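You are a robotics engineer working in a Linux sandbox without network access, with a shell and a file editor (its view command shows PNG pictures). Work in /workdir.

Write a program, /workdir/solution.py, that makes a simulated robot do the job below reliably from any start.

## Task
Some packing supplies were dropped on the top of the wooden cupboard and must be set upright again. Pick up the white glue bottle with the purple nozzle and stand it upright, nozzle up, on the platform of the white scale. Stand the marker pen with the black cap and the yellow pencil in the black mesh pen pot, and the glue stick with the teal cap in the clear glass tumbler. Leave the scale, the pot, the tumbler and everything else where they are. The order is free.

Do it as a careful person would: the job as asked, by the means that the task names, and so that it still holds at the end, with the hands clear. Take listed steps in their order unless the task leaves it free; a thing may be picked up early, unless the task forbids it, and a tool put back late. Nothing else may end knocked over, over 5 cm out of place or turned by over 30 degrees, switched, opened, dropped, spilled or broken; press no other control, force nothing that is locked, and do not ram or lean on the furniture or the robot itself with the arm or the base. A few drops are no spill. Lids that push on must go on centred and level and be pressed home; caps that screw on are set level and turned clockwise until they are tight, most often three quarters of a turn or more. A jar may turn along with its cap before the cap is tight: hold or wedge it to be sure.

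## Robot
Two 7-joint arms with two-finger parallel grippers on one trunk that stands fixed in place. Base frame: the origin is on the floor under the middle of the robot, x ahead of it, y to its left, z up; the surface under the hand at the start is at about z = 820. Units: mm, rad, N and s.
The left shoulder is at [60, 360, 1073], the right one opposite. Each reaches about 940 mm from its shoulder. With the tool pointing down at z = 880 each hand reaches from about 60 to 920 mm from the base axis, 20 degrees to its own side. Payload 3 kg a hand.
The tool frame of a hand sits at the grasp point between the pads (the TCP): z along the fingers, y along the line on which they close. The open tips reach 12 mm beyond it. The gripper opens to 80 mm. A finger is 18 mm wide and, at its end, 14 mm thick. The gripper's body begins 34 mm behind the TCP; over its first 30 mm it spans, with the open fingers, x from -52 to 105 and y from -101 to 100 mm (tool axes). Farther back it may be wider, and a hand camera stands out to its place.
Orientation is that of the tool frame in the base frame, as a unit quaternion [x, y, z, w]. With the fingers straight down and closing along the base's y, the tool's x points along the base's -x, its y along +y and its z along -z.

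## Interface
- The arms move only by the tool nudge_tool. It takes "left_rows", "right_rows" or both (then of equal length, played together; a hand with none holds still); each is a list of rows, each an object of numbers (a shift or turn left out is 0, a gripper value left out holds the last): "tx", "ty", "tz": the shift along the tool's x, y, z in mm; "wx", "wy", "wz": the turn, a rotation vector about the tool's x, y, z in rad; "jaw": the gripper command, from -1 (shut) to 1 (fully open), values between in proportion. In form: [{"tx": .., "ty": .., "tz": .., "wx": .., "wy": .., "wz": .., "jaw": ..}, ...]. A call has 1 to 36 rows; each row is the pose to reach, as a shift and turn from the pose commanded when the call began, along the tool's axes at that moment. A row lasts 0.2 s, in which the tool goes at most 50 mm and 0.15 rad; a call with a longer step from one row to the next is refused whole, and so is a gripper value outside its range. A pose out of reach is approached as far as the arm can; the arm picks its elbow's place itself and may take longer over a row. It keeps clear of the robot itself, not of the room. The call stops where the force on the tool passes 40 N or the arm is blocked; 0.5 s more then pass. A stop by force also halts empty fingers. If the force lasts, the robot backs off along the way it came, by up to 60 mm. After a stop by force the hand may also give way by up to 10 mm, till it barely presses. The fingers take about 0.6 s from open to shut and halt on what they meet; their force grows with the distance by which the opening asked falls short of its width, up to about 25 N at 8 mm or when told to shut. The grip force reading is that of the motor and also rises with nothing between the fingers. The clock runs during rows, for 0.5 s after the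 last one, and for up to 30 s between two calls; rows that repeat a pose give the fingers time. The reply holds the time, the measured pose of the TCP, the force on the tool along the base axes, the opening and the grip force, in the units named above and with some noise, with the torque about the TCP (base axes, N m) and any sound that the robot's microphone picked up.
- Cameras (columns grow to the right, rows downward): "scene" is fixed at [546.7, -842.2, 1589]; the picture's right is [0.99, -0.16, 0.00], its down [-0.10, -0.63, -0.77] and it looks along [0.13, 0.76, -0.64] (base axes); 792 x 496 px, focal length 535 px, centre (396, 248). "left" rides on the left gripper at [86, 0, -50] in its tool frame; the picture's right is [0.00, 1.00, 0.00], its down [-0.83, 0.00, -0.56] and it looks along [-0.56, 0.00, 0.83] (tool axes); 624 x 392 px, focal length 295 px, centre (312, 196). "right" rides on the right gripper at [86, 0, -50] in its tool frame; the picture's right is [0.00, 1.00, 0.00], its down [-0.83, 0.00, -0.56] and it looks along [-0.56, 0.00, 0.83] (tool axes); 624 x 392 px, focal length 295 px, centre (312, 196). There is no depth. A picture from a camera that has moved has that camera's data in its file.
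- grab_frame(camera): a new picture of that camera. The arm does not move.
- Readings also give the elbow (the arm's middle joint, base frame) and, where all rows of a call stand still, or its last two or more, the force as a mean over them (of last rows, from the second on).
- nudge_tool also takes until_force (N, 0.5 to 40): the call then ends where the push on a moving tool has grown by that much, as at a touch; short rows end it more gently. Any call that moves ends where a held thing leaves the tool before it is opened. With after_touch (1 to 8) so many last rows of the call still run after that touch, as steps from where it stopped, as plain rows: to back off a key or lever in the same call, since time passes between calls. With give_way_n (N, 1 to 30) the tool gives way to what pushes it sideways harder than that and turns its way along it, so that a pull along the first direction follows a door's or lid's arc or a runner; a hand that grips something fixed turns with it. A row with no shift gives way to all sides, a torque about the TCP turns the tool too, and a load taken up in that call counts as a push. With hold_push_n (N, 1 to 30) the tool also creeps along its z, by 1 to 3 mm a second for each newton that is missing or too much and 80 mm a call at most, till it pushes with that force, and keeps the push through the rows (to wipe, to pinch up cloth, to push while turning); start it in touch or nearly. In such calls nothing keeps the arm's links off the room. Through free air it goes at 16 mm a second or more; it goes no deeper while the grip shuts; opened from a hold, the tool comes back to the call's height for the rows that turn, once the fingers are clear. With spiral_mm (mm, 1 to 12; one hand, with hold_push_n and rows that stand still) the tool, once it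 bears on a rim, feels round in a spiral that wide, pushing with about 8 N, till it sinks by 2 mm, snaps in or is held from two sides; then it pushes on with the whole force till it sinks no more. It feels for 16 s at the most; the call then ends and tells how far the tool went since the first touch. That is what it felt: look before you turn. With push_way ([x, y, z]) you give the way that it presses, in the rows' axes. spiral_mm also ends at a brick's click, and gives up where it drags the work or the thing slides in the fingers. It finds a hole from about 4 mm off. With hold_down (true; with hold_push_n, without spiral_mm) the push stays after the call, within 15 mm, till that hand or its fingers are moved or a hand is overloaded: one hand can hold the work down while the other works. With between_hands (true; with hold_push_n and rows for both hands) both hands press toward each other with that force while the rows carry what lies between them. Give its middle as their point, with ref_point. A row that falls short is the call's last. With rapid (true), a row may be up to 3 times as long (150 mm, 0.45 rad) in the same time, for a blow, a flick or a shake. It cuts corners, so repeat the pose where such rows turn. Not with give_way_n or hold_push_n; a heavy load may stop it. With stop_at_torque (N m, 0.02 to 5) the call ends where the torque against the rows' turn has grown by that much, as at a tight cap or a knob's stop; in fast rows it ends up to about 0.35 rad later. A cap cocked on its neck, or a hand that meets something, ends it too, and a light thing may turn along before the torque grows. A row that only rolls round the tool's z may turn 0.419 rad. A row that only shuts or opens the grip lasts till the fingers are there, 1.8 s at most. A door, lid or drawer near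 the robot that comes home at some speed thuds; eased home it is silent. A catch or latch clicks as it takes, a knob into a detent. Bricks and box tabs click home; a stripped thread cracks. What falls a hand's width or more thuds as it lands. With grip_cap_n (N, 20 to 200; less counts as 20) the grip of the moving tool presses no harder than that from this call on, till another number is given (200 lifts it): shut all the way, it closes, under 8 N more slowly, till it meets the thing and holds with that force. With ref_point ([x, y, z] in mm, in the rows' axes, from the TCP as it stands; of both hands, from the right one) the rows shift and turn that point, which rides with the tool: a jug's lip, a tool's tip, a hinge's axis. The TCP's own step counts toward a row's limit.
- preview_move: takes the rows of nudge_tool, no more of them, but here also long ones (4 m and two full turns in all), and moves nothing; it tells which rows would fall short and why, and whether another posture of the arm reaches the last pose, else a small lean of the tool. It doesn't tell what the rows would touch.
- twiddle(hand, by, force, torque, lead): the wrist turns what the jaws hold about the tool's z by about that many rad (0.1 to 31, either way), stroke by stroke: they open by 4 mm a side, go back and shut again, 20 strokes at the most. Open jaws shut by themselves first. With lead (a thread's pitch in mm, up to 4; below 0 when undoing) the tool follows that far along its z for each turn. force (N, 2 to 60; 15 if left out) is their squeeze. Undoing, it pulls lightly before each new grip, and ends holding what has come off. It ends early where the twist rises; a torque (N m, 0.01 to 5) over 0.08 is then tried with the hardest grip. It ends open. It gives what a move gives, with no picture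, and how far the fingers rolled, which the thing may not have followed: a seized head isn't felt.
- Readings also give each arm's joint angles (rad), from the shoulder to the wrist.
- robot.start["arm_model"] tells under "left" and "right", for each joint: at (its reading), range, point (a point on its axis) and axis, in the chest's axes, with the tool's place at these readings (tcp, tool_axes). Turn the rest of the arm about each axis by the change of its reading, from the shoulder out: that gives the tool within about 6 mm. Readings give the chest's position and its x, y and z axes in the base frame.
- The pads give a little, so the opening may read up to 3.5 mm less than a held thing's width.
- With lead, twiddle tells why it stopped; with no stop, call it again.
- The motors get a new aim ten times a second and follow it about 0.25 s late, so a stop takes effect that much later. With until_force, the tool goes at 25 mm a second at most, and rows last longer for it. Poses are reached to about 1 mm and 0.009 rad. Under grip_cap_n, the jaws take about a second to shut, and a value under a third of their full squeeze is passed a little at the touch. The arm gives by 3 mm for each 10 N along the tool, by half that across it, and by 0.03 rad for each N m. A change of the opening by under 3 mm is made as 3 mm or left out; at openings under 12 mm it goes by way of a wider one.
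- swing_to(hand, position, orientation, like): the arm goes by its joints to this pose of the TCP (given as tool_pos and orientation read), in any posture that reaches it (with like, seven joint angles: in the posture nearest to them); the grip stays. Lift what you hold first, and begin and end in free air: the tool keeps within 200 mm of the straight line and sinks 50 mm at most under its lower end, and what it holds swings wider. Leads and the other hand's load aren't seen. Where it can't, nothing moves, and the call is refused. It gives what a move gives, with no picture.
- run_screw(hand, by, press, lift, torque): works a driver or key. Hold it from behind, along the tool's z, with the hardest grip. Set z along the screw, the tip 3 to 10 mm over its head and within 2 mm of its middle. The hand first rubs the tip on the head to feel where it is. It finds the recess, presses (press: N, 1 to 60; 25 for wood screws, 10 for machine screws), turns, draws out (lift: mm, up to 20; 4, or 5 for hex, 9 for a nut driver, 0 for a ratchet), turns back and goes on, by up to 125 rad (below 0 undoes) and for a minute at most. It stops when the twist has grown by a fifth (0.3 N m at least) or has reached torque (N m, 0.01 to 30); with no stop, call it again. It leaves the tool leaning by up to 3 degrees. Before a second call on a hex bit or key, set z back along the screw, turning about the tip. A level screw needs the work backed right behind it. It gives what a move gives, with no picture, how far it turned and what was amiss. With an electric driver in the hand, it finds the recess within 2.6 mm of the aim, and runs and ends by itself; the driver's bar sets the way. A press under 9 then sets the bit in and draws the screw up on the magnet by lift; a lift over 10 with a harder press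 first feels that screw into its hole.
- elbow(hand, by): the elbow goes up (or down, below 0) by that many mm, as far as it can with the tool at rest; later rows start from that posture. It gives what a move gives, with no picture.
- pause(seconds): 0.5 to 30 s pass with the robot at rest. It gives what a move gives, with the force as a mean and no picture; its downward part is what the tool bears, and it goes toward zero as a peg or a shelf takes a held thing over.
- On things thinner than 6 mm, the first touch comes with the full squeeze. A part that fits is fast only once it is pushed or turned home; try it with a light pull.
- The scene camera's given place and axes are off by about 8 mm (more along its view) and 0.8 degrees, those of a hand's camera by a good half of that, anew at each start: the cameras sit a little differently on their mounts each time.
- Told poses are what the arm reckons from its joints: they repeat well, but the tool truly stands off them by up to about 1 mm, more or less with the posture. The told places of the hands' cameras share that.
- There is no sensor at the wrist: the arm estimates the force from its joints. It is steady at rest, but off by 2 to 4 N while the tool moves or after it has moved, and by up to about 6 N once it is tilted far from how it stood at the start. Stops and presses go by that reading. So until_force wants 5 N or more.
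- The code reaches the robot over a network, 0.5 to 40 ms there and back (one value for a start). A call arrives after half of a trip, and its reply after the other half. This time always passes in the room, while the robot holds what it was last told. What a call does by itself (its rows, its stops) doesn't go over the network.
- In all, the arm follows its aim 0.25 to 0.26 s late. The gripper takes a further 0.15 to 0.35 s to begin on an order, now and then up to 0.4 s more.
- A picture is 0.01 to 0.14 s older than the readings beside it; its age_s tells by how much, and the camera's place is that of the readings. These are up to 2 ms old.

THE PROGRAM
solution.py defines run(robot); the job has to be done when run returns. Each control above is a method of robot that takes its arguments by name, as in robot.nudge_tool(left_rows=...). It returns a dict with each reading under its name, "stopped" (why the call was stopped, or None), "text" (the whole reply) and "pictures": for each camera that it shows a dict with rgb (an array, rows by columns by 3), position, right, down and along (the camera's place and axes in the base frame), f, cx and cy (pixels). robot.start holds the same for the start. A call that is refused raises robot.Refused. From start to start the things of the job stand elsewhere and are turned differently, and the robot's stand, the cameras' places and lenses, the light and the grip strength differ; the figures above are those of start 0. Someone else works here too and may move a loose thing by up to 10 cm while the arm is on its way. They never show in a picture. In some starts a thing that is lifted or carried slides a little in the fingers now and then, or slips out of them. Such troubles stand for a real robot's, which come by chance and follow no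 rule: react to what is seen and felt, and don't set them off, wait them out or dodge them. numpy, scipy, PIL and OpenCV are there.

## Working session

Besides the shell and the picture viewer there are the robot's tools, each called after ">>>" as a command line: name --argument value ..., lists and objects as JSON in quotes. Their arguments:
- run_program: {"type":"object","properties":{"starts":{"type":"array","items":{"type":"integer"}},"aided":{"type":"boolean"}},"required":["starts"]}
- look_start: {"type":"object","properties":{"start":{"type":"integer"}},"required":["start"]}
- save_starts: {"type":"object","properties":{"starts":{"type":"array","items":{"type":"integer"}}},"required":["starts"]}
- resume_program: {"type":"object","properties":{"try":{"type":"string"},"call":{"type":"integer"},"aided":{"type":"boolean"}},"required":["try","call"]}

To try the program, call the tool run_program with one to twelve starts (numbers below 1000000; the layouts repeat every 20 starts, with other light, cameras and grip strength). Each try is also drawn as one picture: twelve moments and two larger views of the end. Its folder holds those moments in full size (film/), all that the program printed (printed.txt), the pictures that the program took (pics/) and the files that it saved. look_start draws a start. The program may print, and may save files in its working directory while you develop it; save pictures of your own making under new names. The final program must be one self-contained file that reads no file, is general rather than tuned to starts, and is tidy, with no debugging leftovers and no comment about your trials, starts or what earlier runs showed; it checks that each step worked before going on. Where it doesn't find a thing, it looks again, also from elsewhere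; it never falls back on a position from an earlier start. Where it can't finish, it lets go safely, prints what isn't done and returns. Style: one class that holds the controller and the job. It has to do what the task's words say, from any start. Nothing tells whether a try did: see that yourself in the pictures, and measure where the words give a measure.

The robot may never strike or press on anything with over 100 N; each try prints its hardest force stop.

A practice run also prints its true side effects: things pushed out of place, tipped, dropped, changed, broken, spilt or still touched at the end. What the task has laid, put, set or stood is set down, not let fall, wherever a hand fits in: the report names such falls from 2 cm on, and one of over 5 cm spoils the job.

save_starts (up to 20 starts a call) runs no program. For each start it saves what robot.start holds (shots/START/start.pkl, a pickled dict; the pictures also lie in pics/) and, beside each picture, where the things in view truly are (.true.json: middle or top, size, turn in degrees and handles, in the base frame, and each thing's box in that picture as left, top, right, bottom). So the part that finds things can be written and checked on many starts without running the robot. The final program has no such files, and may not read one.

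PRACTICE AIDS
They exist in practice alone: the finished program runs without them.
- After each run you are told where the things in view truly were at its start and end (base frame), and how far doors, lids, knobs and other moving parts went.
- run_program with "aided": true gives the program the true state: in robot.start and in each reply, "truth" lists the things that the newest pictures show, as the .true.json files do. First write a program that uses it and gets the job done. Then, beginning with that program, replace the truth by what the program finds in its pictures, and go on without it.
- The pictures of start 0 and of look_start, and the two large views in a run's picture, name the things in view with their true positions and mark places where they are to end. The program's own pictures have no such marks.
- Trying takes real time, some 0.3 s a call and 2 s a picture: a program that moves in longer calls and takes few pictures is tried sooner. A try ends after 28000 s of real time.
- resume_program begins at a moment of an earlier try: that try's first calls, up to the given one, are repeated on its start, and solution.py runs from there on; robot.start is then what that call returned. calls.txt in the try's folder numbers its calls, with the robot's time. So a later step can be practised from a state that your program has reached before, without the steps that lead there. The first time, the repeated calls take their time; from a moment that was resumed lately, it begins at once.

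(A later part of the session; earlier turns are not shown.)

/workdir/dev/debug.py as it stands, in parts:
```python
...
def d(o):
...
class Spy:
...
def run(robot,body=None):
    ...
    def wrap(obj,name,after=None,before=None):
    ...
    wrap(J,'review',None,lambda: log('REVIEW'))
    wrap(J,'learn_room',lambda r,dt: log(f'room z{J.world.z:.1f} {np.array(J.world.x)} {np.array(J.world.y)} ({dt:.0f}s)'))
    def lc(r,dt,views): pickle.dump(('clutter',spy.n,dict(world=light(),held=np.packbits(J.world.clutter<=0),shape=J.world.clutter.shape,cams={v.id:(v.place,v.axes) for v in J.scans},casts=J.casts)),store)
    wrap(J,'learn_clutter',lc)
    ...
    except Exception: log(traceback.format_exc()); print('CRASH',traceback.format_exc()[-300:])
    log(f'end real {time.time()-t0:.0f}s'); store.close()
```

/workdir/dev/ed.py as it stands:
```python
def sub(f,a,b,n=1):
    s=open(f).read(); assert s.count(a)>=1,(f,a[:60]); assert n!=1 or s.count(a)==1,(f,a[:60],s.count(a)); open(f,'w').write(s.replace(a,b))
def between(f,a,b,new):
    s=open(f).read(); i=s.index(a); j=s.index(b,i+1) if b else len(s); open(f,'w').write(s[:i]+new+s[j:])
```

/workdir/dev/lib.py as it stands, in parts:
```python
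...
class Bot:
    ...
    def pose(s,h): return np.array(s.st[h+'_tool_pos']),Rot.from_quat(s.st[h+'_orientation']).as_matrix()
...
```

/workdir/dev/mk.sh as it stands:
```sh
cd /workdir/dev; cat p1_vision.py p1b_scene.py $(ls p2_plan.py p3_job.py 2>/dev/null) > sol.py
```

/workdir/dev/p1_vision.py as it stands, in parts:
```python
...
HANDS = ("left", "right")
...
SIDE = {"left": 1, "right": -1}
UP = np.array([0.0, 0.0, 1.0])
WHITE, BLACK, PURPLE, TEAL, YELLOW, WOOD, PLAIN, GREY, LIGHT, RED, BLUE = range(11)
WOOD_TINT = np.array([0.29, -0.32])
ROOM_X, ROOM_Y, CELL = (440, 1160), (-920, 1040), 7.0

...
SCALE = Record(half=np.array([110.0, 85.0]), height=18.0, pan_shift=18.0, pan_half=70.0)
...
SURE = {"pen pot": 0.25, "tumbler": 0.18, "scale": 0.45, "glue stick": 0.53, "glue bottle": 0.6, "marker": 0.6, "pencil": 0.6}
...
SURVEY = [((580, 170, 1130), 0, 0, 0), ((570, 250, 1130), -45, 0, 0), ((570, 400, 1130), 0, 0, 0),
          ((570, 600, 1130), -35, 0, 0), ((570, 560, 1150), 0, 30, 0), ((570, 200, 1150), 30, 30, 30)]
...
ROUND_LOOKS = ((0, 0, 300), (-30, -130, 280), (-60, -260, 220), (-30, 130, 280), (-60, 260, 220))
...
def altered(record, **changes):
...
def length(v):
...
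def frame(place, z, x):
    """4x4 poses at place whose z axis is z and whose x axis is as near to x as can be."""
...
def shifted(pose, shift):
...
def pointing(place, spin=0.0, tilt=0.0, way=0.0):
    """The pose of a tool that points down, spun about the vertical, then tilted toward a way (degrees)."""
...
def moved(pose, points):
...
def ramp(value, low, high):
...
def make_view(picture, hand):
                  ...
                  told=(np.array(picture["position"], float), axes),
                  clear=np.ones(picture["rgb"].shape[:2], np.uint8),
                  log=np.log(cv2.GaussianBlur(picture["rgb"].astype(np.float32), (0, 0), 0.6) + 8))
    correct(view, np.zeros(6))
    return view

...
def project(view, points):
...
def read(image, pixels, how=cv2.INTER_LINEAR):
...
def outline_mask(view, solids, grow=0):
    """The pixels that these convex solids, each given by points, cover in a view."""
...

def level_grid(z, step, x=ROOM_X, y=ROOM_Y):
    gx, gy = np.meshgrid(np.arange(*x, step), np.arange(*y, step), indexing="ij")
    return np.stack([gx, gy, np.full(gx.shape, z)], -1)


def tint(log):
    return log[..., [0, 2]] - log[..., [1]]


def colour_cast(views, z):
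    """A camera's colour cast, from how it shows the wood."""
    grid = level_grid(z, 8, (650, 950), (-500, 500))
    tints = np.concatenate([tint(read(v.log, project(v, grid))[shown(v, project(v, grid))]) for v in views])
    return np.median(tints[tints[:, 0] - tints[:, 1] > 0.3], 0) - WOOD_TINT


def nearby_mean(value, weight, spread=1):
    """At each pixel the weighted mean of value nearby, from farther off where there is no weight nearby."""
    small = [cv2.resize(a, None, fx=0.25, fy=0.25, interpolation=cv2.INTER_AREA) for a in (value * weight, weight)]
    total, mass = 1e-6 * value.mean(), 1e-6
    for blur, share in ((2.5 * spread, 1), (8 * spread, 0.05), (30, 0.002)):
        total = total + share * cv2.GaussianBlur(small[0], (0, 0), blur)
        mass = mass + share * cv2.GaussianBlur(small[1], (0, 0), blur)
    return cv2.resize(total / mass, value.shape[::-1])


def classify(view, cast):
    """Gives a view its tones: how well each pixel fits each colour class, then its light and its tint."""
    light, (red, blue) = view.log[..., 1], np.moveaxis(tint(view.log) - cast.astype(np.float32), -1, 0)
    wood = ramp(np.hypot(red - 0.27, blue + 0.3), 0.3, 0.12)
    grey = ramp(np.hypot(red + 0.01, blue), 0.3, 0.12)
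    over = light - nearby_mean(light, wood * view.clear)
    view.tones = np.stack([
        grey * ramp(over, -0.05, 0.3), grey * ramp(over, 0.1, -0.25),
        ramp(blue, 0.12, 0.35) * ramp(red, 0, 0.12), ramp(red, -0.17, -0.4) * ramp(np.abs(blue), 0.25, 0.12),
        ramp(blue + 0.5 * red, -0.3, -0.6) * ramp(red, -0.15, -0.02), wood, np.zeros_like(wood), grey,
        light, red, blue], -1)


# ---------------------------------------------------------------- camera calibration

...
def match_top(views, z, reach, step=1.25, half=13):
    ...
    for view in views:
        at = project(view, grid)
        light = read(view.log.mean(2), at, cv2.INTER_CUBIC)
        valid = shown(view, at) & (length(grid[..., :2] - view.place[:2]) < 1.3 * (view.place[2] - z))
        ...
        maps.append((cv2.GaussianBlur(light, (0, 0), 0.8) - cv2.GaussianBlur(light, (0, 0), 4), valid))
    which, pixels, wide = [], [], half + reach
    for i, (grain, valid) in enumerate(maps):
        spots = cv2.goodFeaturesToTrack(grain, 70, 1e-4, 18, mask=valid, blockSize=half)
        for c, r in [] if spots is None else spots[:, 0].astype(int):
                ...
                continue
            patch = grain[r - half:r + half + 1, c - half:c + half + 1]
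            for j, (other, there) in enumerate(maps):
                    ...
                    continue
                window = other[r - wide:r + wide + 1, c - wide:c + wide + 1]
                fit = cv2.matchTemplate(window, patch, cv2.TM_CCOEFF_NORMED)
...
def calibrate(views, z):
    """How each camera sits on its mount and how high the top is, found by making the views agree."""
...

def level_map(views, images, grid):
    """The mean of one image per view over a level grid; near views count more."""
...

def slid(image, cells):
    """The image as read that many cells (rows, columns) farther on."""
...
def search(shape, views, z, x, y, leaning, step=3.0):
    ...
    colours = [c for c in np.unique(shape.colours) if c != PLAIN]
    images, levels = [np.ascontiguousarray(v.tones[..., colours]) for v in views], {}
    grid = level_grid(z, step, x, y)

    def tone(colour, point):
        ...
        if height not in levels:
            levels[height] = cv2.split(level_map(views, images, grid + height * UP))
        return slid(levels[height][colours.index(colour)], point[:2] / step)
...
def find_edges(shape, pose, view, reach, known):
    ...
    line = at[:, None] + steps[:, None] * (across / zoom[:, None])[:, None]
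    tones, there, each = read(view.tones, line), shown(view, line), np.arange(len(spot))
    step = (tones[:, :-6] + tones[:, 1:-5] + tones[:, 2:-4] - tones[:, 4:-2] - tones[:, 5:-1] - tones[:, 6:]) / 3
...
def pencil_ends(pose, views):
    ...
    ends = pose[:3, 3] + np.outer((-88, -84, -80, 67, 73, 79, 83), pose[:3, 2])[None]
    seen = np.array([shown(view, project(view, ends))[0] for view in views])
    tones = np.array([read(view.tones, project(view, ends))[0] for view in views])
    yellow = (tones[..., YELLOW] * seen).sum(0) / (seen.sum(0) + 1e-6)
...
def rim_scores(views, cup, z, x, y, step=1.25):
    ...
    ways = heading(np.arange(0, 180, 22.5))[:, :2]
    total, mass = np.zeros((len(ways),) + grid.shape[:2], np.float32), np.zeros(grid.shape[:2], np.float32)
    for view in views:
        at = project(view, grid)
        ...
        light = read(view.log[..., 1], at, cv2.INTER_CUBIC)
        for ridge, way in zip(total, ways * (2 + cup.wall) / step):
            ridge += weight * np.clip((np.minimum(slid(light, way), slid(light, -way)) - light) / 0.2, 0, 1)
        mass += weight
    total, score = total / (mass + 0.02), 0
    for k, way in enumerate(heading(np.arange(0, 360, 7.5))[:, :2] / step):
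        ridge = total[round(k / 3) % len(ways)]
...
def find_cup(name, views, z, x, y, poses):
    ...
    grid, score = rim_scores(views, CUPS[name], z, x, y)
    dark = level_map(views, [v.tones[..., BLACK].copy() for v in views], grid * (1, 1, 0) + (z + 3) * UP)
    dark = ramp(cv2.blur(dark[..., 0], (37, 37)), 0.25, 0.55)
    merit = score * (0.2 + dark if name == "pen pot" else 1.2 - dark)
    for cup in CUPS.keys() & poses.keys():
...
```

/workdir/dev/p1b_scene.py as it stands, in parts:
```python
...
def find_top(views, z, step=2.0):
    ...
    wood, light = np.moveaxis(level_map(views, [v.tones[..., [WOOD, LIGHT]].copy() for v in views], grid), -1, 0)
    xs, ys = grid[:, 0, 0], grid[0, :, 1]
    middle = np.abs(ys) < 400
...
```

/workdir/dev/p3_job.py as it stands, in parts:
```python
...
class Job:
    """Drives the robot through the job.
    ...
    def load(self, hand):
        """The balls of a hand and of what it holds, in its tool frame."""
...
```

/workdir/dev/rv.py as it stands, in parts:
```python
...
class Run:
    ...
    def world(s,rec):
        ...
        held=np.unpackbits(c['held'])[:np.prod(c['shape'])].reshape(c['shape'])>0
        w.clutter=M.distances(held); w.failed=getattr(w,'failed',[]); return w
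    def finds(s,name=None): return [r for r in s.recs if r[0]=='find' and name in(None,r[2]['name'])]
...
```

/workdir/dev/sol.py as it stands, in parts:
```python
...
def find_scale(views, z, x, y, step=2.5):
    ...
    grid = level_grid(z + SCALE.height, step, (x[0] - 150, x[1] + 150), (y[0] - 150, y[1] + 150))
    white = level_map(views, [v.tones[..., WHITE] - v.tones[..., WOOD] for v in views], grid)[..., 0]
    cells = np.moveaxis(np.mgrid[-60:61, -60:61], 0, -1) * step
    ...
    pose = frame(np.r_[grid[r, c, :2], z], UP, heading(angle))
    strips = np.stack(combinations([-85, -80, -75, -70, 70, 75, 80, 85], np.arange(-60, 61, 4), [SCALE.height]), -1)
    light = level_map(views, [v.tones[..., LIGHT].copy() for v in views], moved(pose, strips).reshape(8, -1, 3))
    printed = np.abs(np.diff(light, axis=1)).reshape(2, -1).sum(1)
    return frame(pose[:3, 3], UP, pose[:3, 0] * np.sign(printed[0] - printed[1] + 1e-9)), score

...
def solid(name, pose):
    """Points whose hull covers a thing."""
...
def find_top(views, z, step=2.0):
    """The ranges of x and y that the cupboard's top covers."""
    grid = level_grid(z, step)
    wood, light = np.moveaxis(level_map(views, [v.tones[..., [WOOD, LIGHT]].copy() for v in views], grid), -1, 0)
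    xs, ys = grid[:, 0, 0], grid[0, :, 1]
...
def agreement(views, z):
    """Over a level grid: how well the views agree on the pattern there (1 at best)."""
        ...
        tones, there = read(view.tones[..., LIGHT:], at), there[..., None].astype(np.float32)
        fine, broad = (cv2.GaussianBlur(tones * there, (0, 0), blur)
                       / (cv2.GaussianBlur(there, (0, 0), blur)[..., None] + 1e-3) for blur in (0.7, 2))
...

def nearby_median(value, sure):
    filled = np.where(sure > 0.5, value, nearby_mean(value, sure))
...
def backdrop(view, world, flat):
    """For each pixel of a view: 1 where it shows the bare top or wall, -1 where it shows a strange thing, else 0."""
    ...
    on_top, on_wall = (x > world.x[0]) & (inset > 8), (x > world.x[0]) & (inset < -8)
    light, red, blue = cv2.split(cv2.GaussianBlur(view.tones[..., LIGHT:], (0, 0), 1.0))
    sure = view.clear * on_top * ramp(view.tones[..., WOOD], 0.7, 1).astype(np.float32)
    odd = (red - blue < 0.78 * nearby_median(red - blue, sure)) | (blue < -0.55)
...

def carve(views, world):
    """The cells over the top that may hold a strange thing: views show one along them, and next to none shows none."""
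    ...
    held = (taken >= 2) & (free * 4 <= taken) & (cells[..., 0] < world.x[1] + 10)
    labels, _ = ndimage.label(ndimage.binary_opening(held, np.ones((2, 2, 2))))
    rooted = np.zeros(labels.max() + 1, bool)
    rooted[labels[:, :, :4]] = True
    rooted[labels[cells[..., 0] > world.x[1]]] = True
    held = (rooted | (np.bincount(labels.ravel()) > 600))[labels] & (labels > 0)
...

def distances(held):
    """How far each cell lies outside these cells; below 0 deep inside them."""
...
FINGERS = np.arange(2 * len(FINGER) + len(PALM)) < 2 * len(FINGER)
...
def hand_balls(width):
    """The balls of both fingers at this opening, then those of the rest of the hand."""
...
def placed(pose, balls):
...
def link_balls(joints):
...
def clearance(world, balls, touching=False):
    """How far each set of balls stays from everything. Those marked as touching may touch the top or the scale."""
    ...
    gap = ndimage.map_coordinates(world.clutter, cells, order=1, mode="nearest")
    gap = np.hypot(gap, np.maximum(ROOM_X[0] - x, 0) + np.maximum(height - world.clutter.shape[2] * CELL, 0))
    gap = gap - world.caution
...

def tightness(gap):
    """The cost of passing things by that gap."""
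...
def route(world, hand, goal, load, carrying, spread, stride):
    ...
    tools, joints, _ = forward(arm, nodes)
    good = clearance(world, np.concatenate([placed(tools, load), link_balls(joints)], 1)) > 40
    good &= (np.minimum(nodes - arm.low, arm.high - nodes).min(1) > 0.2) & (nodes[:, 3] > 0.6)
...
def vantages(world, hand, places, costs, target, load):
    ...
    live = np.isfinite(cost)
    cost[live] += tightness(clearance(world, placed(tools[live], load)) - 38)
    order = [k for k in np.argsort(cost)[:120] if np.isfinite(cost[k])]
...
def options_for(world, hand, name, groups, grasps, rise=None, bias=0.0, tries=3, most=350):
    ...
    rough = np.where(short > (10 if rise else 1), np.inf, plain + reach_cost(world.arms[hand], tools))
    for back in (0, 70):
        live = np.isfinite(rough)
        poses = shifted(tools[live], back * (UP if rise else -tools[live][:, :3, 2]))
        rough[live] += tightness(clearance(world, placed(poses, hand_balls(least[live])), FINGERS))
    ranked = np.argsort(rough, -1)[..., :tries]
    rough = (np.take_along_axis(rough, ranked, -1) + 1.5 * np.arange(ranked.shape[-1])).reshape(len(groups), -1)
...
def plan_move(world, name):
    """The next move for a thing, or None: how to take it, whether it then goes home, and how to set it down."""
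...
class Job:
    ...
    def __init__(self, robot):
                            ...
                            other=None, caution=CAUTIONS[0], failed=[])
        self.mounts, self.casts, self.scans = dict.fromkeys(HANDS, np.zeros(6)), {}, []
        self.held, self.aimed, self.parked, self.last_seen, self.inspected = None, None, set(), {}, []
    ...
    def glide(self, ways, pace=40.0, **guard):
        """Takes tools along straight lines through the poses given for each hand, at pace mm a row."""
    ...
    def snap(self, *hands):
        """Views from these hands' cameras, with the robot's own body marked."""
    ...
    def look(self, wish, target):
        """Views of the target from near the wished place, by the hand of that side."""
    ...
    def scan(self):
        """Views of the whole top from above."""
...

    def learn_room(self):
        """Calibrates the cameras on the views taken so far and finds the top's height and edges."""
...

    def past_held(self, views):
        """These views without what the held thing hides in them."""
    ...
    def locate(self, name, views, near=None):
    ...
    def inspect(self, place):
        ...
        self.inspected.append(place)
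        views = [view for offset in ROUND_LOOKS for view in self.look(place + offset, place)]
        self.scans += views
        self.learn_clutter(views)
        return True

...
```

```bash
cd /workdir/dev; mkdir -p bak; cp p1_vision.py p1b_scene.py p2_plan.py p3_job.py sol.py bak/; cp sol.py oldsol.py; cat > e1.py <<'EOF'
from ed import sub,between
f='p1_vision.py'
sub(f,'''WOOD_TINT = np.array([0.29, -0.32])
''','''WOOD_TINT, TONE_UNIT = np.array([0.29, -0.32]), np.float32(4000)
''')
sub(f,'''                  clear=np.ones(picture["rgb"].shape[:2], np.uint8),
                  log=np.log(cv2.GaussianBlur(picture["rgb"].astype(np.float32), (0, 0), 0.6) + 8))
''','''                  rgb=picture["rgb"], clear=np.ones(picture["rgb"].shape[:2], np.uint8))
''')
between(f,'def level_grid','def nearby_mean','''def level_grid(z, step, x=ROOM_X, y=ROOM_Y):
    return np.stack(np.broadcast_arrays(np.arange(*x, step)[:, None], np.arange(*y, step), z), -1).astype(np.float32)


def draped(view, image, grid, how=cv2.INTER_LINEAR):
    """An image of a view as it falls on a level grid."""
    corner = grid[0, 0].astype(float)
    steps = (grid[[0, -1], [-1, 0]] - corner) / (np.array(grid.shape[1::-1])[:, None] - 1)
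    local = np.vstack([steps, corner - view.place]) @ view.axes
    warp = np.c_[view.f * local[:, :2] + view.mid * local[:, 2:], local[:, 2]].T
    image = cv2.warpPerspective(image, warp, grid.shape[1::-1], flags=how | cv2.WARP_INVERSE_MAP)
    image[grid @ view.axes[:, 2].astype(np.float32) < view.place @ view.axes[:, 2]] = 0
    return image


def covered(view, grid, slant=np.inf):
    """Where a view shows a level grid, at most at that slant (mm aside for each mm down)."""
    off = grid - view.place.astype(np.float32)
    return draped(view, view.clear, grid, cv2.INTER_NEAREST) * (np.hypot(off[..., 0], off[..., 1]) < -slant * off[..., 2])


def nearness(view, grid):
    return np.minimum(300 / length(grid - view.place.astype(np.float32)), 1) ** 3


def logarithm(view):
    return np.log(cv2.GaussianBlur(view.rgb.astype(np.float32), (0, 0), 0.6) + 8)


def tint(log):
    return log[..., [0, 2]] - log[..., [1]]


def colour_cast(views, z):
    """A camera's colour cast, from how it shows the wood."""
    grid = level_grid(z, 8, (650, 950), (-500, 500))
    tints = np.concatenate([tint(draped(view, logarithm(view), grid)[covered(view, grid) > 0]) for view in views])
    return np.median(tints[tints[:, 0] - tints[:, 1] > 0.3], 0) - WOOD_TINT


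''')
sub(f,'''    light, (red, blue) = view.log[..., 1], np.moveaxis(tint(view.log) - cast.astype(np.float32), -1, 0)
''','''    log = logarithm(view)
    light, (red, blue) = log[..., 1], np.moveaxis(tint(log) - cast.astype(np.float32), -1, 0)
''')
between(f,'    view.tones = np.stack([','# ---------------------------------------------------------------- camera calibration','''    layers = (grey * ramp(over, -0.05, 0.3), grey * ramp(over, 0.1, -0.25),
              ramp(blue, 0.12, 0.35) * ramp(red, 0, 0.12), ramp(red, -0.17, -0.4) * ramp(np.abs(blue), 0.25, 0.12),
              ramp(blue + 0.5 * red, -0.3, -0.6) * ramp(red, -0.15, -0.02), wood, 0 * wood, grey, light, red, blue)
    view.tones = np.stack([np.rint(layer * TONE_UNIT).astype(np.int16) for layer in layers], -1)


def tones_of(view, which):
    return view.tones.take(which, -1) / TONE_UNIT


''')
between(f,'''        at = project(view, grid)
        light = read(view.log.mean(2)''','''    which, pixels, wide = [], [], half + reach''','''        light = draped(view, logarithm(view).mean(2), grid, cv2.INTER_CUBIC)
        grain = cv2.GaussianBlur(light, (0, 0), 0.8) - cv2.GaussianBlur(light, (0, 0), 4)
        valid = cv2.erode(covered(view, grid, 1.3), np.ones((2 * half + 9,) * 2, np.uint8), borderValue=0)
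        maps.append((grain.astype(np.float16), valid))
''')
sub(f,'cv2.goodFeaturesToTrack(grain, 70','cv2.goodFeaturesToTrack(grain.astype(np.float32), 70')
sub(f,'patch = grain[r - half:r + half + 1, c - half:c + half + 1]','patch = grain[r - half:r + half + 1, c - half:c + half + 1].astype(np.float32)')
sub(f,'window = other[r - wide:r + wide + 1, c - wide:c + wide + 1]','window = other[r - wide:r + wide + 1, c - wide:c + wide + 1].astype(np.float32)')
between(f,'def level_map','def slid','''def level_map(views, which, grid):
    """The means of these tones over a level grid; near views count more."""
    total, mass = 0, 0.021
    for view in views:
        weight = covered(view, grid) * nearness(view, grid)
        total, mass = total + cv2.split(draped(view, tones_of(view, which), grid)) * weight[None], mass + weight
    return total / mass


''')
sub(f,'''    images, levels = [np.ascontiguousarray(v.tones[..., colours]) for v in views], {}
    grid = level_grid(z, step, x, y)
''','''    grid, levels = level_grid(z, step, x, y), {}
''')
sub(f,'cv2.split(level_map(views, images, grid + height * UP))','level_map(views, colours, level_grid(z + height, step, x, y))')
sub(f,'read(view.tones, line), shown','read(view.tones, line) / TONE_UNIT, shown')
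sub(f,'for view in views])\n    yellow','for view in views]) / TONE_UNIT\n    yellow')
between(f,'''        at = project(view, grid)
        weight = cv2.erode(shown''','''        for ridge, way in zip''','''        weight = cv2.erode(covered(view, grid), np.ones((9, 9), np.uint8)) * nearness(view, grid)
        light = draped(view, tones_of(view, LIGHT), grid, cv2.INTER_CUBIC)
''')
sub(f,'''    total, score = total / (mass + 0.02), 0
''','''    total /= mass + 0.02
''')
sub(f,'''np.float32), np.zeros(grid.shape[:2], np.float32)
''','''np.float32), 0
''')
sub(f,'total, mass = np.zeros((len(ways),) + grid.shape[:2], np.float32), 0','total, mass, score = np.zeros((len(ways),) + grid.shape[:2], np.float32), 0, 0')
sub(f,'''    dark = level_map(views, [v.tones[..., BLACK].copy() for v in views], grid * (1, 1, 0) + (z + 3) * UP)
    dark = ramp(cv2.blur(dark[..., 0], (37, 37)), 0.25, 0.55)
''','''    grid[..., 2] = z + 3
    dark = ramp(cv2.blur(level_map(views, [BLACK], grid)[0], (37, 37)), 0.25, 0.55)
''')
f='p1b_scene.py'
sub(f,'level_map(views, [v.tones[..., WHITE] - v.tones[..., WOOD] for v in views], grid)[..., 0]','np.subtract(*level_map(views, [WHITE, WOOD], grid))')
between(f,'    strips = np.stack','    return frame(pose[:3, 3], UP, pose[:3, 0] * np.sign','''    deck = moved(pose, level_grid(SCALE.height, 5, (-85, 86), (-60, 61)))
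    detail = np.abs(np.diff(level_map(views, [LIGHT], deck)[0], axis=1))
''')
sub(f,'np.sign(printed[0] - printed[1] + 1e-9)','np.sign(detail[:4].sum() - detail[-4:].sum() + 1e-9)')
sub(f,'np.moveaxis(level_map(views, [v.tones[..., [WOOD, LIGHT]].copy() for v in views], grid), -1, 0)','level_map(views, [WOOD, LIGHT], grid)')
between(f,'''        at = project(view, grid)
        there = read(view.clear * (1''','''        fine, broad =''','''        there = covered(altered(view, clear=view.clear * (1 - view.known)), grid, 1.5)[..., None].astype(np.float32)
        tones = draped(view, tones_of(view, [LIGHT, RED, BLUE]), grid)
''')
sub(f,'def nearby_median','''def find_flat(views, z):
    """Over a level grid: where a pattern lies flat on the top, as on paper or in a shadow."""
    level, *higher = (agreement(views, z + height) for height in (0.5, 12, 28))
    return (level > np.maximum(np.max(higher, 0) + 0.15, 0.4)).astype(np.uint8)


def nearby_median''')
sub(f,'cv2.GaussianBlur(view.tones[..., LIGHT:], (0, 0), 1.0)','cv2.GaussianBlur(tones_of(view, [LIGHT, RED, BLUE]), (0, 0), 1.0)')
sub(f,'ramp(view.tones[..., WOOD], 0.7, 1).astype(np.float32)','ramp(tones_of(view, WOOD), 0.7, 1)')
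between(f,'def carve','    labels, _ = ndimage.label(ndimage.binary_opening','''def count_votes(views, world, flat):
    """For each cell over the top: how many views show the bare top or wall along it, and how many a strange thing."""
    grids = [level_grid(world.z + height, CELL) for height in np.arange(CELL / 2, ROOM_HEIGHT, CELL)]
    votes = 0
    for view in views:
        image = backdrop(view, world, flat)
        said = np.stack([draped(view, image, grid, cv2.INTER_NEAREST) for grid in grids], -1)
        votes = votes + np.array([said > 0, said < 0], np.uint8)
    return votes


def carve(free, taken, back):
    """The cells that may hold a strange thing: views show one along them, and next to none shows none."""
    behind = np.arange(*ROOM_X, CELL) - back
    held = (taken >= 2) & (free <= taken // 4) & (behind < 10)[:, None, None]
''')
sub(f,'rooted[labels[cells[..., 0] > world.x[1]]] = True','rooted[labels[behind > 0]] = True')
between(f,'def distances','@@@END','') if 0 else None
s=open(f).read(); s=s[:s.index('def distances')]+'''def distances(cells):
    """How far each cell lies from the nearest of these."""
    level = np.array([cv2.distanceTransform(1 - layer, cv2.DIST_L2, cv2.DIST_MASK_PRECISE)
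                      for layer in np.moveaxis(cells, -1, 0).astype(np.uint8, order="C")])
    level, heights = np.minimum(level, 999) ** 2, np.arange(len(level), dtype=np.float32)[:, None, None]
    return CELL * np.sqrt(np.stack([(level + (heights - height) ** 2).min(0) for height in heights], -1))
'''; open(f,'w').write(s)
sub('p1_vision.py','ROOM_X, ROOM_Y, CELL = (440, 1160), (-920, 1040), 7.0','ROOM_X, ROOM_Y, ROOM_HEIGHT, CELL = (440, 1160), (-920, 1040), 434, 7.0')
f='p2_plan.py'
sub(f,'height - world.clutter.shape[2] * CELL','height - ROOM_HEIGHT')
sub(f,'''def tightness(gap):''','''def clearance_at(world, poses, balls, touching=False):
    """The clearance of balls, the same for all or a set for each, at each of a row of poses."""
    balls = np.broadcast_to(balls, poses.shape[:1] + balls.shape[-2:])
    parts = np.array_split(np.arange(len(poses)), 1 + len(poses) // 300)
    return np.concatenate([clearance(world, placed(poses[part], balls[part]), touching) for part in parts])


def tightness(gap):''')
sub(f,'tightness(clearance(world, placed(tools[live], load)) - 38)','tightness(clearance_at(world, tools[live], load) - 38)')
sub(f,'good = clearance(world, np.concatenate([placed(tools, load), link_balls(joints)], 1)) > 40','good = np.minimum(clearance_at(world, tools, load), clearance(world, link_balls(joints))) > 40')
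between(f,'''    for back in (0, 70):
        live''','''    ranked =''','''    for g, live in enumerate(np.isfinite(rough).swapaxes(0, 1)):
        poses, balls = tools[:, g][live], hand_balls(least[0, g, 0])
        for way in (0 * UP, 70 * (UP if rise else -poses[:, :3, 2])):
            rough[:, g][live] += tightness(clearance_at(world, shifted(poses, way), balls, FINGERS))
''')
sub(f,'''    """The clearance of balls, the same for all or a set for each, at each of a row of poses."""
    balls = np.broadcast_to(balls, poses.shape[:1] + balls.shape[-2:])
    parts = np.array_split(np.arange(len(poses)), 1 + len(poses) // 300)
    return np.concatenate([clearance(world, placed(poses[part], balls[part]), touching) for part in parts])
''','''    """The clearance of balls at each of many poses, worked out in parts to spare memory."""
    parts = np.array_split(poses, 1 + len(poses) // 250)
    return np.concatenate([clearance(world, placed(part, balls), touching) for part in parts])
''')
f='p3_job.py'
sub(f,'self.mounts, self.casts, self.scans = dict.fromkeys(HANDS, np.zeros(6)), {}, []','self.mounts, self.casts, self.flat, self.votes = dict.fromkeys(HANDS, np.zeros(6)), {}, None, 0')
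between(f,'    def learn_room','    def past_held','''    def learn_room(self, views):
        """Calibrates the cameras on these views and finds the top's height and edges."""
        self.mounts, self.world.z = calibrate(views, self.world.z)
        for view in views:
            view.clear = (~outline_mask(view, view.robot, 8)).astype(np.uint8)
        self.casts = {hand: colour_cast([view for view in views if view.hand == hand], self.world.z) for hand in HANDS}
        for view in views:
            classify(view, self.casts[view.hand])
        self.world.x, self.world.y = find_top(views, self.world.z)

    def learn_clutter(self, views, afresh=False):
        """Works out what stands on the top besides the known things, from new views and unless afresh the old ones."""
        for view in views:
            view.known = outline_mask(view, [solid(*thing) for thing in self.world.poses.items()], 3).astype(np.uint8)
        if afresh:
            self.flat, self.votes = find_flat(views, self.world.z), 0
        self.votes = self.votes + count_votes(views, self.world, self.flat)
        held = carve(*self.votes, self.world.x[1])
        self.world.clutter = distances(held) - np.maximum(distances(~held) - CELL, 0)

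    def survey(self):
        """Looks the top over, first from its front edge and then from above, and finds the things of the job."""
        views = []
        for place, *angles in SURVEY:
            self.glide({h: pointing(np.multiply(place, (1, SIDE[h], 1)), *np.multiply(angles, (SIDE[h], 1, SIDE[h])))
                        for h in HANDS})
            views += self.snap(*HANDS)
        self.learn_room(views)
        self.learn_clutter(views, afresh=True)
        views += self.scan()
        self.learn_room(views)
        for name in SURE:
            self.locate(name, views)
        self.learn_clutter(views, afresh=True)

''')
sub(f,'''        views = [view for offset in ROUND_LOOKS for view in self.look(place + offset, place)]
        self.scans += views
        self.learn_clutter(views)
''','''        self.learn_clutter([view for offset in ROUND_LOOKS for view in self.look(place + offset, place)])
''')
sub('t16.py','J.scans=V[:12]; J.learn_room(); mem(\'room\'); J.learn_clutter(J.scans)','J.learn_room(V[:12]); mem(\'room\'); J.learn_clutter(V[:12],True)')
sub('t16.py','J.scans=V; J.learn_room()','J.learn_room(V)')
sub('t16.py','J.learn_clutter(V);','J.learn_clutter(V,True);')
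sub('t16.py','for n in M.HOMES: M.plan','del V,v\nfor n in M.HOMES: M.plan')
sub('debug.py',"wrap(J,'learn_room',lambda r,dt:","wrap(J,'learn_room',lambda r,dt,v:")
sub('debug.py',"def lc(r,dt,views):","cams={}\n    def lc(r,dt,views,afresh=False): cams.update({v.id:(v.place,v.axes) for v in views});")
sub('debug.py',"cams={v.id:(v.place,v.axes) for v in J.scans}","cams=cams")
sub('debug.py',"log(f'end real {time.time()-t0:.0f}s')","import resource; log(f'end real {time.time()-t0:.0f}s cpu {time.process_time():.0f} rss {resource.getrusage(0).ru_maxrss//1024}')")
sub('rv.py','w.clutter=M.distances(held)','w.clutter=M.distances(held)-np.maximum(M.distances(~held)-7,0)')
EOF
python e1.py; sh mk.sh; grep -n "distances" *.py | grep -v "^sol\|^oldsol\|^e1"; timeout 500 python t16.py 014_start50
```

```text
p1b_scene.py:203:def distances(cells):
p3_job.py:205:        self.world.clutter = distances(held) - np.maximum(distances(~held) - CELL, 0)
rv.py:25:        w.clutter=M.distances(held)-np.maximum(M.distances(~held)-7,0); w.failed=getattr(w,'failed',[]); return w
t3.py:24:    W.caution=4.; W.failed=[]; W.clutter=M.distances(W.clutter<=0)
import         rss 84 max 84 py [0, 0] cpu 1
views          rss 108 max 108 py [19, 19] cpu 1
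room           rss 205 max 205 py [81, 101] cpu 8
clutter        rss 222 max 244 py [94, 137] cpu 13
room2          rss 260 max 323 py [119, 208] cpu 26
(np.float32(538.0), np.float32(994.0)) (np.float32(-548.0), np.float32(942.0)) 821.350391727628
pen pot        rss 292 max 323 py [119, 167] cpu 31
tumbler        rss 292 max 323 py [119, 167] cpu 36
scale          rss 292 max 323 py [119, 132] cpu 38
glue stick     rss 292 max 323 py [119, 137] cpu 52
glue bottle    rss 292 max 323 py [119, 146] cpu 76
marker         rss 292 max 323 py [119, 141] cpu 92
pencil         rss 292 max 323 py [119, 138] cpu 110
clutter        rss 292 max 323 py [121, 171] cpu 115
{'pen pot': [753.0, -173.0, 821.4], 'tumbler': [718.0, -314.2, 821.4], 'scale': [695.5, 299.5, 821.4], 'glue stick': [630.9, 691.4, 869.9], 'glue bottle': [722.1, -378.5, 905.6], 'marker': [631.7, 555.0, 830.0], 'pencil': [718.9, 40.4, 825.2]}
plan  stick    rss 223 max 323 py [13, 121] cpu 126
plan bottle    rss 223 max 323 py [14, 45] cpu 137
plan marker    rss 223 max 323 py [14, 89] cpu 154
plan pencil    rss 223 max 323 py [14, 60] cpu 167
```

```bash
cd /workdir/dev; sed -i 's/W.clutter=M.distances(W.clutter<=0)/h=W.clutter<=0; W.clutter=M.distances(h)-np.maximum(M.distances(~h)-7,0)/' t3.py; sed -e 's/^tracemalloc.start(); //' -e "s/^def rss().*/def rss(): return [l.split()[1][:-3] for l in open('\/proc\/self\/smaps_rollup') if l.startswith(('Rss','Anonymous'))]/" t16.py > t17.py; timeout 500 python t17.py 014_start50; python -c "import cv2;print(cv2.__version__,cv2.getNumThreads())"; env | grep -i -E "thread|malloc"
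```

```text
import         rss ['87', '40'] max 84 py [0, 0] cpu 1
views          rss ['110', '60'] max 108 py [0, 0] cpu 1
room           rss ['206', '149'] max 201 py [0, 0] cpu 7
clutter        rss ['223', '166'] max 243 py [0, 0] cpu 11
room2          rss ['264', '206'] max 321 py [0, 0] cpu 19
(np.float32(538.0), np.float32(994.0)) (np.float32(-548.0), np.float32(942.0)) 821.350391727628
pen pot        rss ['277', '220'] max 321 py [0, 0] cpu 25
tumbler        rss ['277', '220'] max 321 py [0, 0] cpu 30
scale          rss ['277', '220'] max 321 py [0, 0] cpu 32
glue stick     rss ['277', '220'] max 321 py [0, 0] cpu 42
glue bottle    rss ['277', '220'] max 321 py [0, 0] cpu 57
marker         rss ['277', '220'] max 321 py [0, 0] cpu 66
pencil         rss ['278', '220'] max 321 py [0, 0] cpu 75
clutter        rss ['287', '230'] max 321 py [0, 0] cpu 80
{'pen pot': [753.0, -173.0, 821.4], 'tumbler': [718.0, -314.2, 821.4], 'scale': [695.5, 299.5, 821.4], 'glue stick': [630.9, 691.4, 869.9], 'glue bottle': [722.1, -378.5, 905.6], 'marker': [631.7, 555.0, 830.0], 'pencil': [718.9, 40.4, 825.2]}
plan  stick    rss ['276', '218'] max 321 py [0, 0] cpu 87
plan bottle    rss ['276', '218'] max 321 py [0, 0] cpu 92
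plan marker    rss ['276', '218'] max 321 py [0, 0] cpu 103
plan pencil    rss ['276', '218'] max 321 py [0, 0] cpu 113
4.12.0 2
```

```bash
cd /workdir/dev; python - <<'EOF'
from ed import sub
sub('p3_job.py','''        self.mounts, self.world.z = calibrate(views, self.world.z)
        for view in views:
            view.clear = (~outline_mask(view, view.robot, 8)).astype(np.uint8)
''','''        self.mounts, self.world.z = calibrate(views, self.world.z)
        for view in views:
            view.clear = (~outline_mask(view, view.robot, 8)).astype(np.uint8)
''')
sub('p3_job.py','''        views += self.scan()
        self.learn_room(views)
''','''        views = [altered(view, tones=None) for view in views + self.scan()]
        self.learn_room(views)
''')
sub('p1b_scene.py','xs, ys = grid[:, 0, 0], grid[0, :, 1]','xs, ys = grid[:, 0, 0].astype(float), grid[0, :, 1].astype(float)')
EOF
sh mk.sh; cat t10.py; cat > t18.py <<'EOF'
"""replay clutter with the new code, compare with logged"""
from rv import *
import common
from debug import d
for run in sys.argv[1:]:
    R=Run(run)
    class S: start=common.load(0); Refused=Exception
    J=M.Job(S); seen=set()
    for k,c in enumerate(R.cl[1:]):
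        ids=[i for i in c[2]['cams'] if i not in seen]; seen|=set(ids); J.world=c[2]['world']
        J.learn_clutter([R.view(i) for i in ids],k==0); new=J.world.clutter.copy()
        old=np.unpackbits(c[2]['held'])[:np.prod(c[2]['shape'])].reshape(c[2]['shape'])>0
        print(run,k,len(ids),'old',old.sum(),'added',((new<=0)&~old).sum(),'lost',((new>0)&old).sum())
        p=[r for r in R.recs if r[0]=='plan' and r[1]==c[1]]
        if k and p:
            W=R.world(p[0]); a=M.plan_move(W,p[0][2]['name']); W.clutter=new; b=M.plan_move(W,p[0][2]['name']); print('   ',a and d(a.take),'|',b and d(b.take))
EOF
(timeout 550 python t18.py 014_start53 014_start54 011_start5 > o1.txt 2>&1 &); timeout 550 python t18.py 014_start55 012_start47 012_start49 010_start16; sleep 5; cat o1.txt
```

```text
"""replay the finds of a run with the present code: t10.py RUN [name]"""
from rv import *
import time
R=Run(sys.argv[1]); C={}
for r in R.finds():
    d=r[2]; n=d['name']
    if n not in M.SHAPES or len(d['ids'])>6 or (len(sys.argv)>2 and sys.argv[2] not in n): continue
    V=[R.view(i) for i in d['ids']]; t=V[-1].truth.get(NAMES[n]); W=d['world']
    if d['held']: V=[M.hiding(v,[M.solid(*d['held'])]) for v in V]
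    if len(sys.argv)>3: W.poses.pop(n,None)
    P,q=M.find(W,n,V,d['x'],d['y']); P0,q0=d['result']
    print(r[1],n[-6:],d['ids'],'known' if n in W.poses else '', f'was q{q0:.2f} t{M.tilt_of(P0[:3,2]):.0f} e{np.linalg.norm(P0[:3,3]-t["centre"]):.0f} | now q{q:.2f} t{M.tilt_of(P[:3,2]):.0f} e{np.linalg.norm(P[:3,3]-t["centre"]):.0f} true t{t["tilt"]} deep{int(M.shows_depth(V,P[:3,3]))}')
014_start55 0 17 old 64449 added 0 lost 0
014_start55 1 5 old 62953 added 33 lost 162
    None | None
014_start55 2 5 old 62524 added 93 lost 333
    None | None
012_start47 0 17 old 65675 added 3 lost 0
012_start47 1 4 old 56711 added 110 lost 162
    l s5 phi45 w24/50 g0.0 [t45 cam^ c11.4] @[897.7 550.6 869.2] | l s5 phi45 w24/50 g0.0 [t45 cam^ c11.4] @[897.7 550.6 869.2]
012_start49 0 17 old 54340 added 0 lost 4
012_start49 1 5 old 50737 added 128 lost 372
    l s33 phi30 w24/50 g1.0 [t30 camv c8.5] @[895.  592.2 869.1] | l s33 phi30 w24/50 g1.0 [t30 camv c8.5] @[895.  592.2 869.1]
010_start16 0 17 old 51431 added 0 lost 2
010_start16 1 4 old 43520 added 373 lost 102
    None | None
010_start16 2 5 old 41605 added 373 lost 311
    r s-40 phi105 w66/80 g0.8 [t15 cam^ c8.0] @[ 717.9 -558.9  841.9] | r s-40 phi105 w66/80 g0.8 [t15 cam^ c8.0] @[ 717.9 -558.9  841.9]
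014_start53 0 17 old 64795 added 0 lost 2
014_start54 0 17 old 61699 added 1 lost 2
014_start54 1 5 old 48481 added 216 lost 274
    l s40 phi45 w24/50 g3.0 [t45 camv c9.9] @[964.5 372.8 868.8] | l s40 phi45 w24/50 g3.0 [t45 camv c9.9] @[964.5 372.8 868.8]
011_start5 0 17 old 63928 added 7 lost 6
011_start5 1 5 old 63537 added 39 lost 203
    r s-30 phi77 w65/80 g3.2 [t16 camv c11.3] @[ 770.8 -397.8  840.6] | r s-30 phi77 w65/80 g3.2 [t16 camv c11.3] @[ 770.8 -397.8  840.6]
011_start5 2 5 old 62894 added 9 lost 336
    None | None
```

```bash
cd /workdir/dev; python an.py 014 | cut -c1-175
```

```text
== 014_start41
 93  158s  grip v[29, 30] ok=True q0.49 moved[ 0.7 -0.2 -0.4] 0.2deg tilt0 err[ 0.2 -0.  -0. ] tt1 w24.1 (0.5s)
 99  171s  find tumbler v[32] q0.12 [ 789.2 -346.8  820.1] t0 err[-65.8 -52.8] tt0 (0.1s)
159  304s  find pen pot v[48] q0.19 [ 694.2 -265.5  820.1] t0 err[ 1.2 -0.5] tt0 (0.1s)
195  382s  find pen pot v[57] q0.20 [ 694.2 -265.5  820.1] t0 err[ 1.2 -0.5] tt0 (0.1s)
223  427s  find marker v[65, 66] q0.85 [ 701.5 -281.3  887.7] t18 err[ 5.5 -0.3 -2.3] tt69 (1.4s)
224  432s end real 1388s
stick/l22,15s stick/r40,30H bottle/r-10,90H marker/l46,77H pencil/l38,57H
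== 014_start50

== 014_start52
 90  170s  grip v[27, 28] ok=True q0.46 moved[ 1.3 -0.5  1. ] 0.3deg tilt0 err[ 1.  -1.9  2.3] tt0 w24.1 (0.6s)
 96  179s  grip v[29, 30] ok=True q0.49 moved[0.  0.  0.3] 0.1deg tilt0 err[ 1.3 -1.7  1.4] tt0 w24.1 (0.5s)
115  214s BACK OFF RuntimeError: the glue stick slipped out of the fingers
166  301s  take -> False w43.0 F[-0.4, -1.1, 2.3]
179  331s    swing posture off 0.29
215  388s  find pen pot v[59] q0.11 [ 865.5 -187.5  820.7] t0 err[ 0.5 -0.5] tt0 (0.1s)
221  400s  find pen pot v[61] q0.13 [ 861.8 -185.   820.7] t0 err[-3.2  2. ] tt0 (0.1s)
226  406s  find marker v[63, 64] q0.80 [ 864.2 -191.8  891.2] t0 err[-1.8 -6.8 -0.8] tt87 (1.1s)
248  448s  find pen pot v[67] q0.20 [ 865.5 -188.8  820.7] t0 err[ 0.5 -1.8] tt0 (0.1s)
254  459s  find pen pot v[69] q0.22 [ 865.5 -188.8  820.7] t0 err[ 0.5 -1.8] tt0 (0.1s)
280  500s end real 1439s
bottle/r54,45H stick/l22,30s stick/r33,0H stick/r33,0H marker/l40,77s marker/l8,90s marker/r46,65H pencil/r72,57H
== 014_start53
 94  180s  grip v[29, 30] ok=True q0.47 moved[-0.1 -0.  -0. ] 0.0deg tilt0 err[-1.1 -0.4 -0.8] tt1 w24.8 (0.4s)
148  280s  find scale v[43] q0.67 [695.5 156.5 820.5] t0 err[-0.5  6.5] tt0 (0.2s)
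284  517s end real 1514s
stick/l22,0s stick/r33,0H bottle/r-20,105s bottle/r-20,77H marker/l-12,90s marker/r46,65H pencil/r55,57H
== 014_start54
 40   54s  find glue stick v17 q0.56 [964.5 372.8 868.8] t0 err[-1.5 -1.2  0.8] tt0 (33.4s)
110  206s  grip v[34, 35] ok=True q0.54 moved[ 0.4 -0.1 -0.5] 1.2deg tilt1 err[ 0.9 -0.9 -2.5] tt1 w24.8 (0.4s)
110  206s  find tumbler v[35] q0.14 [ 789.2 -323.   820.3] t0 err[ 0.2 -2. ] tt0 (0.1s)
128  244s    TEXT heard: thud
128  244s BACK OFF RuntimeError: the right hand did not get there: stopped in row 17 (right hand): the held thing left the tool; the commanded pose is now the measur
209  385s  take -> False w43.0 F[1.3, 0.2, -1.3]
260  483s  find pen pot v[72] q0.27 [ 820.5 -194.2  820.3] t0 err[ 0.5 -2.2] tt0 (0.1s)
266  494s  find pen pot v[74] q0.13 [ 820.5 -191.8  820.3] t0 err[0.5 0.2] tt0 (0.1s)
286  530s BACK OFF RuntimeError: the pencil slipped out of the fingers
316  586s  find pen pot v[84] q0.20 [ 821.8 -193.   820.3] t0 err[ 1.8 -1. ] tt0 (0.1s)
322  596s  find pen pot v[86] q0.22 [ 821.8 -194.2  820.3] t0 err[ 1.8 -2.2] tt0 (0.1s)
327  601s  find pencil v[88, 89] q0.45 [ 832.7 -189.   902.4] t29 err[-7.3  6.   5.4] tt57 (1.0s)
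360  645s end real 1757s
stick/l40,45s stick/l40,45s stick/r33,0H bottle/r-30,105s bottle/r-50,90s bottle/l-10,77H marker/l32,90s marker/l8,105s marker/r46,57H pencil/r72,65H pencil/r55,65H
== 014_start55
 59  117s  grip v[19, 20] ok=True q0.26 moved[0. 0. 0.] 0.0deg tilt0 err[ 2.3 -1.   9.4] tt0 w24.8 (0.7s)
 65  125s  grip v[21, 22] ok=True q0.45 moved[-0.7  0.6 -6.4] 0.8deg tilt1 err[2.1 0.  3.6] tt0 w24.8 (0.5s)
 84  160s    TEXT heard: thud
 84  160s BACK OFF RuntimeError: the glue stick slipped out of the fingers
 90  166s PLAN glue stick c4: NONE (2.0s)
106  187s PLAN glue stick c4: NONE (2.7s)
122  215s PLAN glue stick c4: NONE (2.4s)
122  215s PLAN glue stick c-3: NONE (2.7s)
229  432s  grip v[65, 66] ok=True q0.51 moved[ 0.2 -0.5 -1.1] 0.5deg tilt1 err[ 0.7 -0.9  0.9] tt3 w62.7 (0.6s)
235  440s  grip v[67, 68] ok=True q0.50 moved[ 0.1 -0.3  0.3] 0.3deg tilt0 err[ 0.6 -0.6  1.3] tt2 w62.7 (0.5s)
256  475s  take -> False w42.6 F[-0.4, 0.0, -2.4]
330  616s BACK OFF RuntimeError: the pencil slipped out of the fingers
355  662s    swing posture off 1.94
355  662s BACK OFF RuntimeError: the pencil slipped out of the fingers
365  675s  find pencil v[99] q1.07 [ 771.2 -155.   824.5] t90 err[  1.2  -2.  -14.5] tt171 (0.6s)
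371  680s  take -> False w79.9 F[2.8, 0.2, -0.5]
375  686s  find pencil v[102] q1.06 [ 771.4 -155.2  824.5] t90 err[  1.4  -2.2 -14.5] tt171 (0.5s)
381  691s  take -> False w79.9 F[0.4, -0.1, -0.3]
389  707s  find pencil v[106] q0.59 [ 771.7 -151.8  837.9] t89 err[ 1.7  1.2 -1.1] tt171 (0.5s)
432  787s end real 2023s
stick/l22,30s stick/r33,0H stick/r5,90s stick/r40,57H bottle/r-30,105s bottle/l-10,77H marker/l32,90s marker/l32,90s marker/r46,65H pencil/r55,65H pencil/r55,65H pencil/r72,57
== 014_start56

== 014_start57
 87  150s  find tumbler v[27] q0.12 [ 953.  -340.5  820.1] t0 err[ 0.  -0.5] tt0 (0.1s)
123  224s  find scale v[37] q0.47 [695.5 252.  820.1] t0 err[-0.5  2. ] tt0 (0.2s)
156  296s  find pen pot v[46] q0.27 [ 633.  -255.5  820.1] t0 err[0.  0.5] tt0 (0.1s)
189  365s  find pen pot v[53] q0.29 [ 634.2 -256.8  820.1] t0 err[ 1.2 -0.8] tt0 (0.1s)
217  416s end real 1374s
stick/l33,30s stick/r40,45H bottle/r-20,77H marker/l46,57H pencil/r72,65H
== 014_start58
 89  167s  find tumbler v[27] q0.15 [ 923.  -389.2  820.6] t0 err[ 1.  -1.2] tt0 (0.1s)
 95  179s  find tumbler v[30] q0.12 [ 888.  -371.8  820.6] t0 err[-34.   16.2] tt0 (0.1s)
114  214s    REFUSED swing_to it found no way there; nothing moved {'hand': 'right', 'position': [715.7736311328447, 249.46004213298156, 986.1367494881723], 'like': 
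181  331s  find pen pot v[51] q0.16 [ 884.2 -214.2  820.6] t0 err[ 1.2 -1.2] tt0 (0.1s)
187  342s  find pen pot v[53] q0.22 [ 885.5 -214.2  820.6] t0 err[ 2.5 -1.2] tt0 (0.2s)
213  390s  find pen pot v[59] q0.17 [ 885.5 -214.2  820.6] t0 err[ 2.5 -1.2] tt0 (0.1s)
219  401s  find pen pot v[61] q0.25 [ 885.5 -214.2  820.6] t0 err[ 2.5 -1.2] tt0 (0.1s)
245  444s end real 1413s
stick/l22,15s stick/r40,30H bottle/r-10,77H marker/l32,90s marker/r46,65H pencil/r38,65H
== 014_start59
 58  118s  grip v[19, 20] ok=True q0.48 moved[ 0.2 -0.  -0.2] 0.0deg tilt0 err[ 3.4 -0.2  0.9] tt0 w24.5 (0.4s)
 64  127s  grip v[21, 22] ok=True q0.45 moved[-0.4  0.1  0.8] 1.6deg tilt2 err[ 3.1 -0.4  1.4] tt0 w24.5 (0.1s)
 82  159s BACK OFF RuntimeError: the glue stick slipped out of the fingers
115  220s  find tumbler v[33, 34] q0.17 [ 742.2 -218.   821.5] t0 err[-30.8  89. ] tt0 (0.1s)
134  259s    REFUSED swing_to it found no way there; nothing moved {'hand': 'right', 'position': [742.473509505822, 83.81174580043775, 1098.005825328076], 'like': [0
166  317s    REFUSED swing_to it found no way there; nothing moved {'hand': 'left', 'position': [813.921392210968, 249.71595464146685, 976.9528379330006], 'like': [-
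167  317s    REFUSED swing_to it found no way there; nothing moved {'hand': 'left', 'position': [776.8476557421562, 66.6167152523359, 1037.861093508478], 'like': [0.
307  568s end real 1664s
stick/l22,15s stick/r40,30H stick/r40,30H bottle/r-40,105s bottle/l-20,77H marker/l8,90s marker/r46,57H pencil/r38,65H
```

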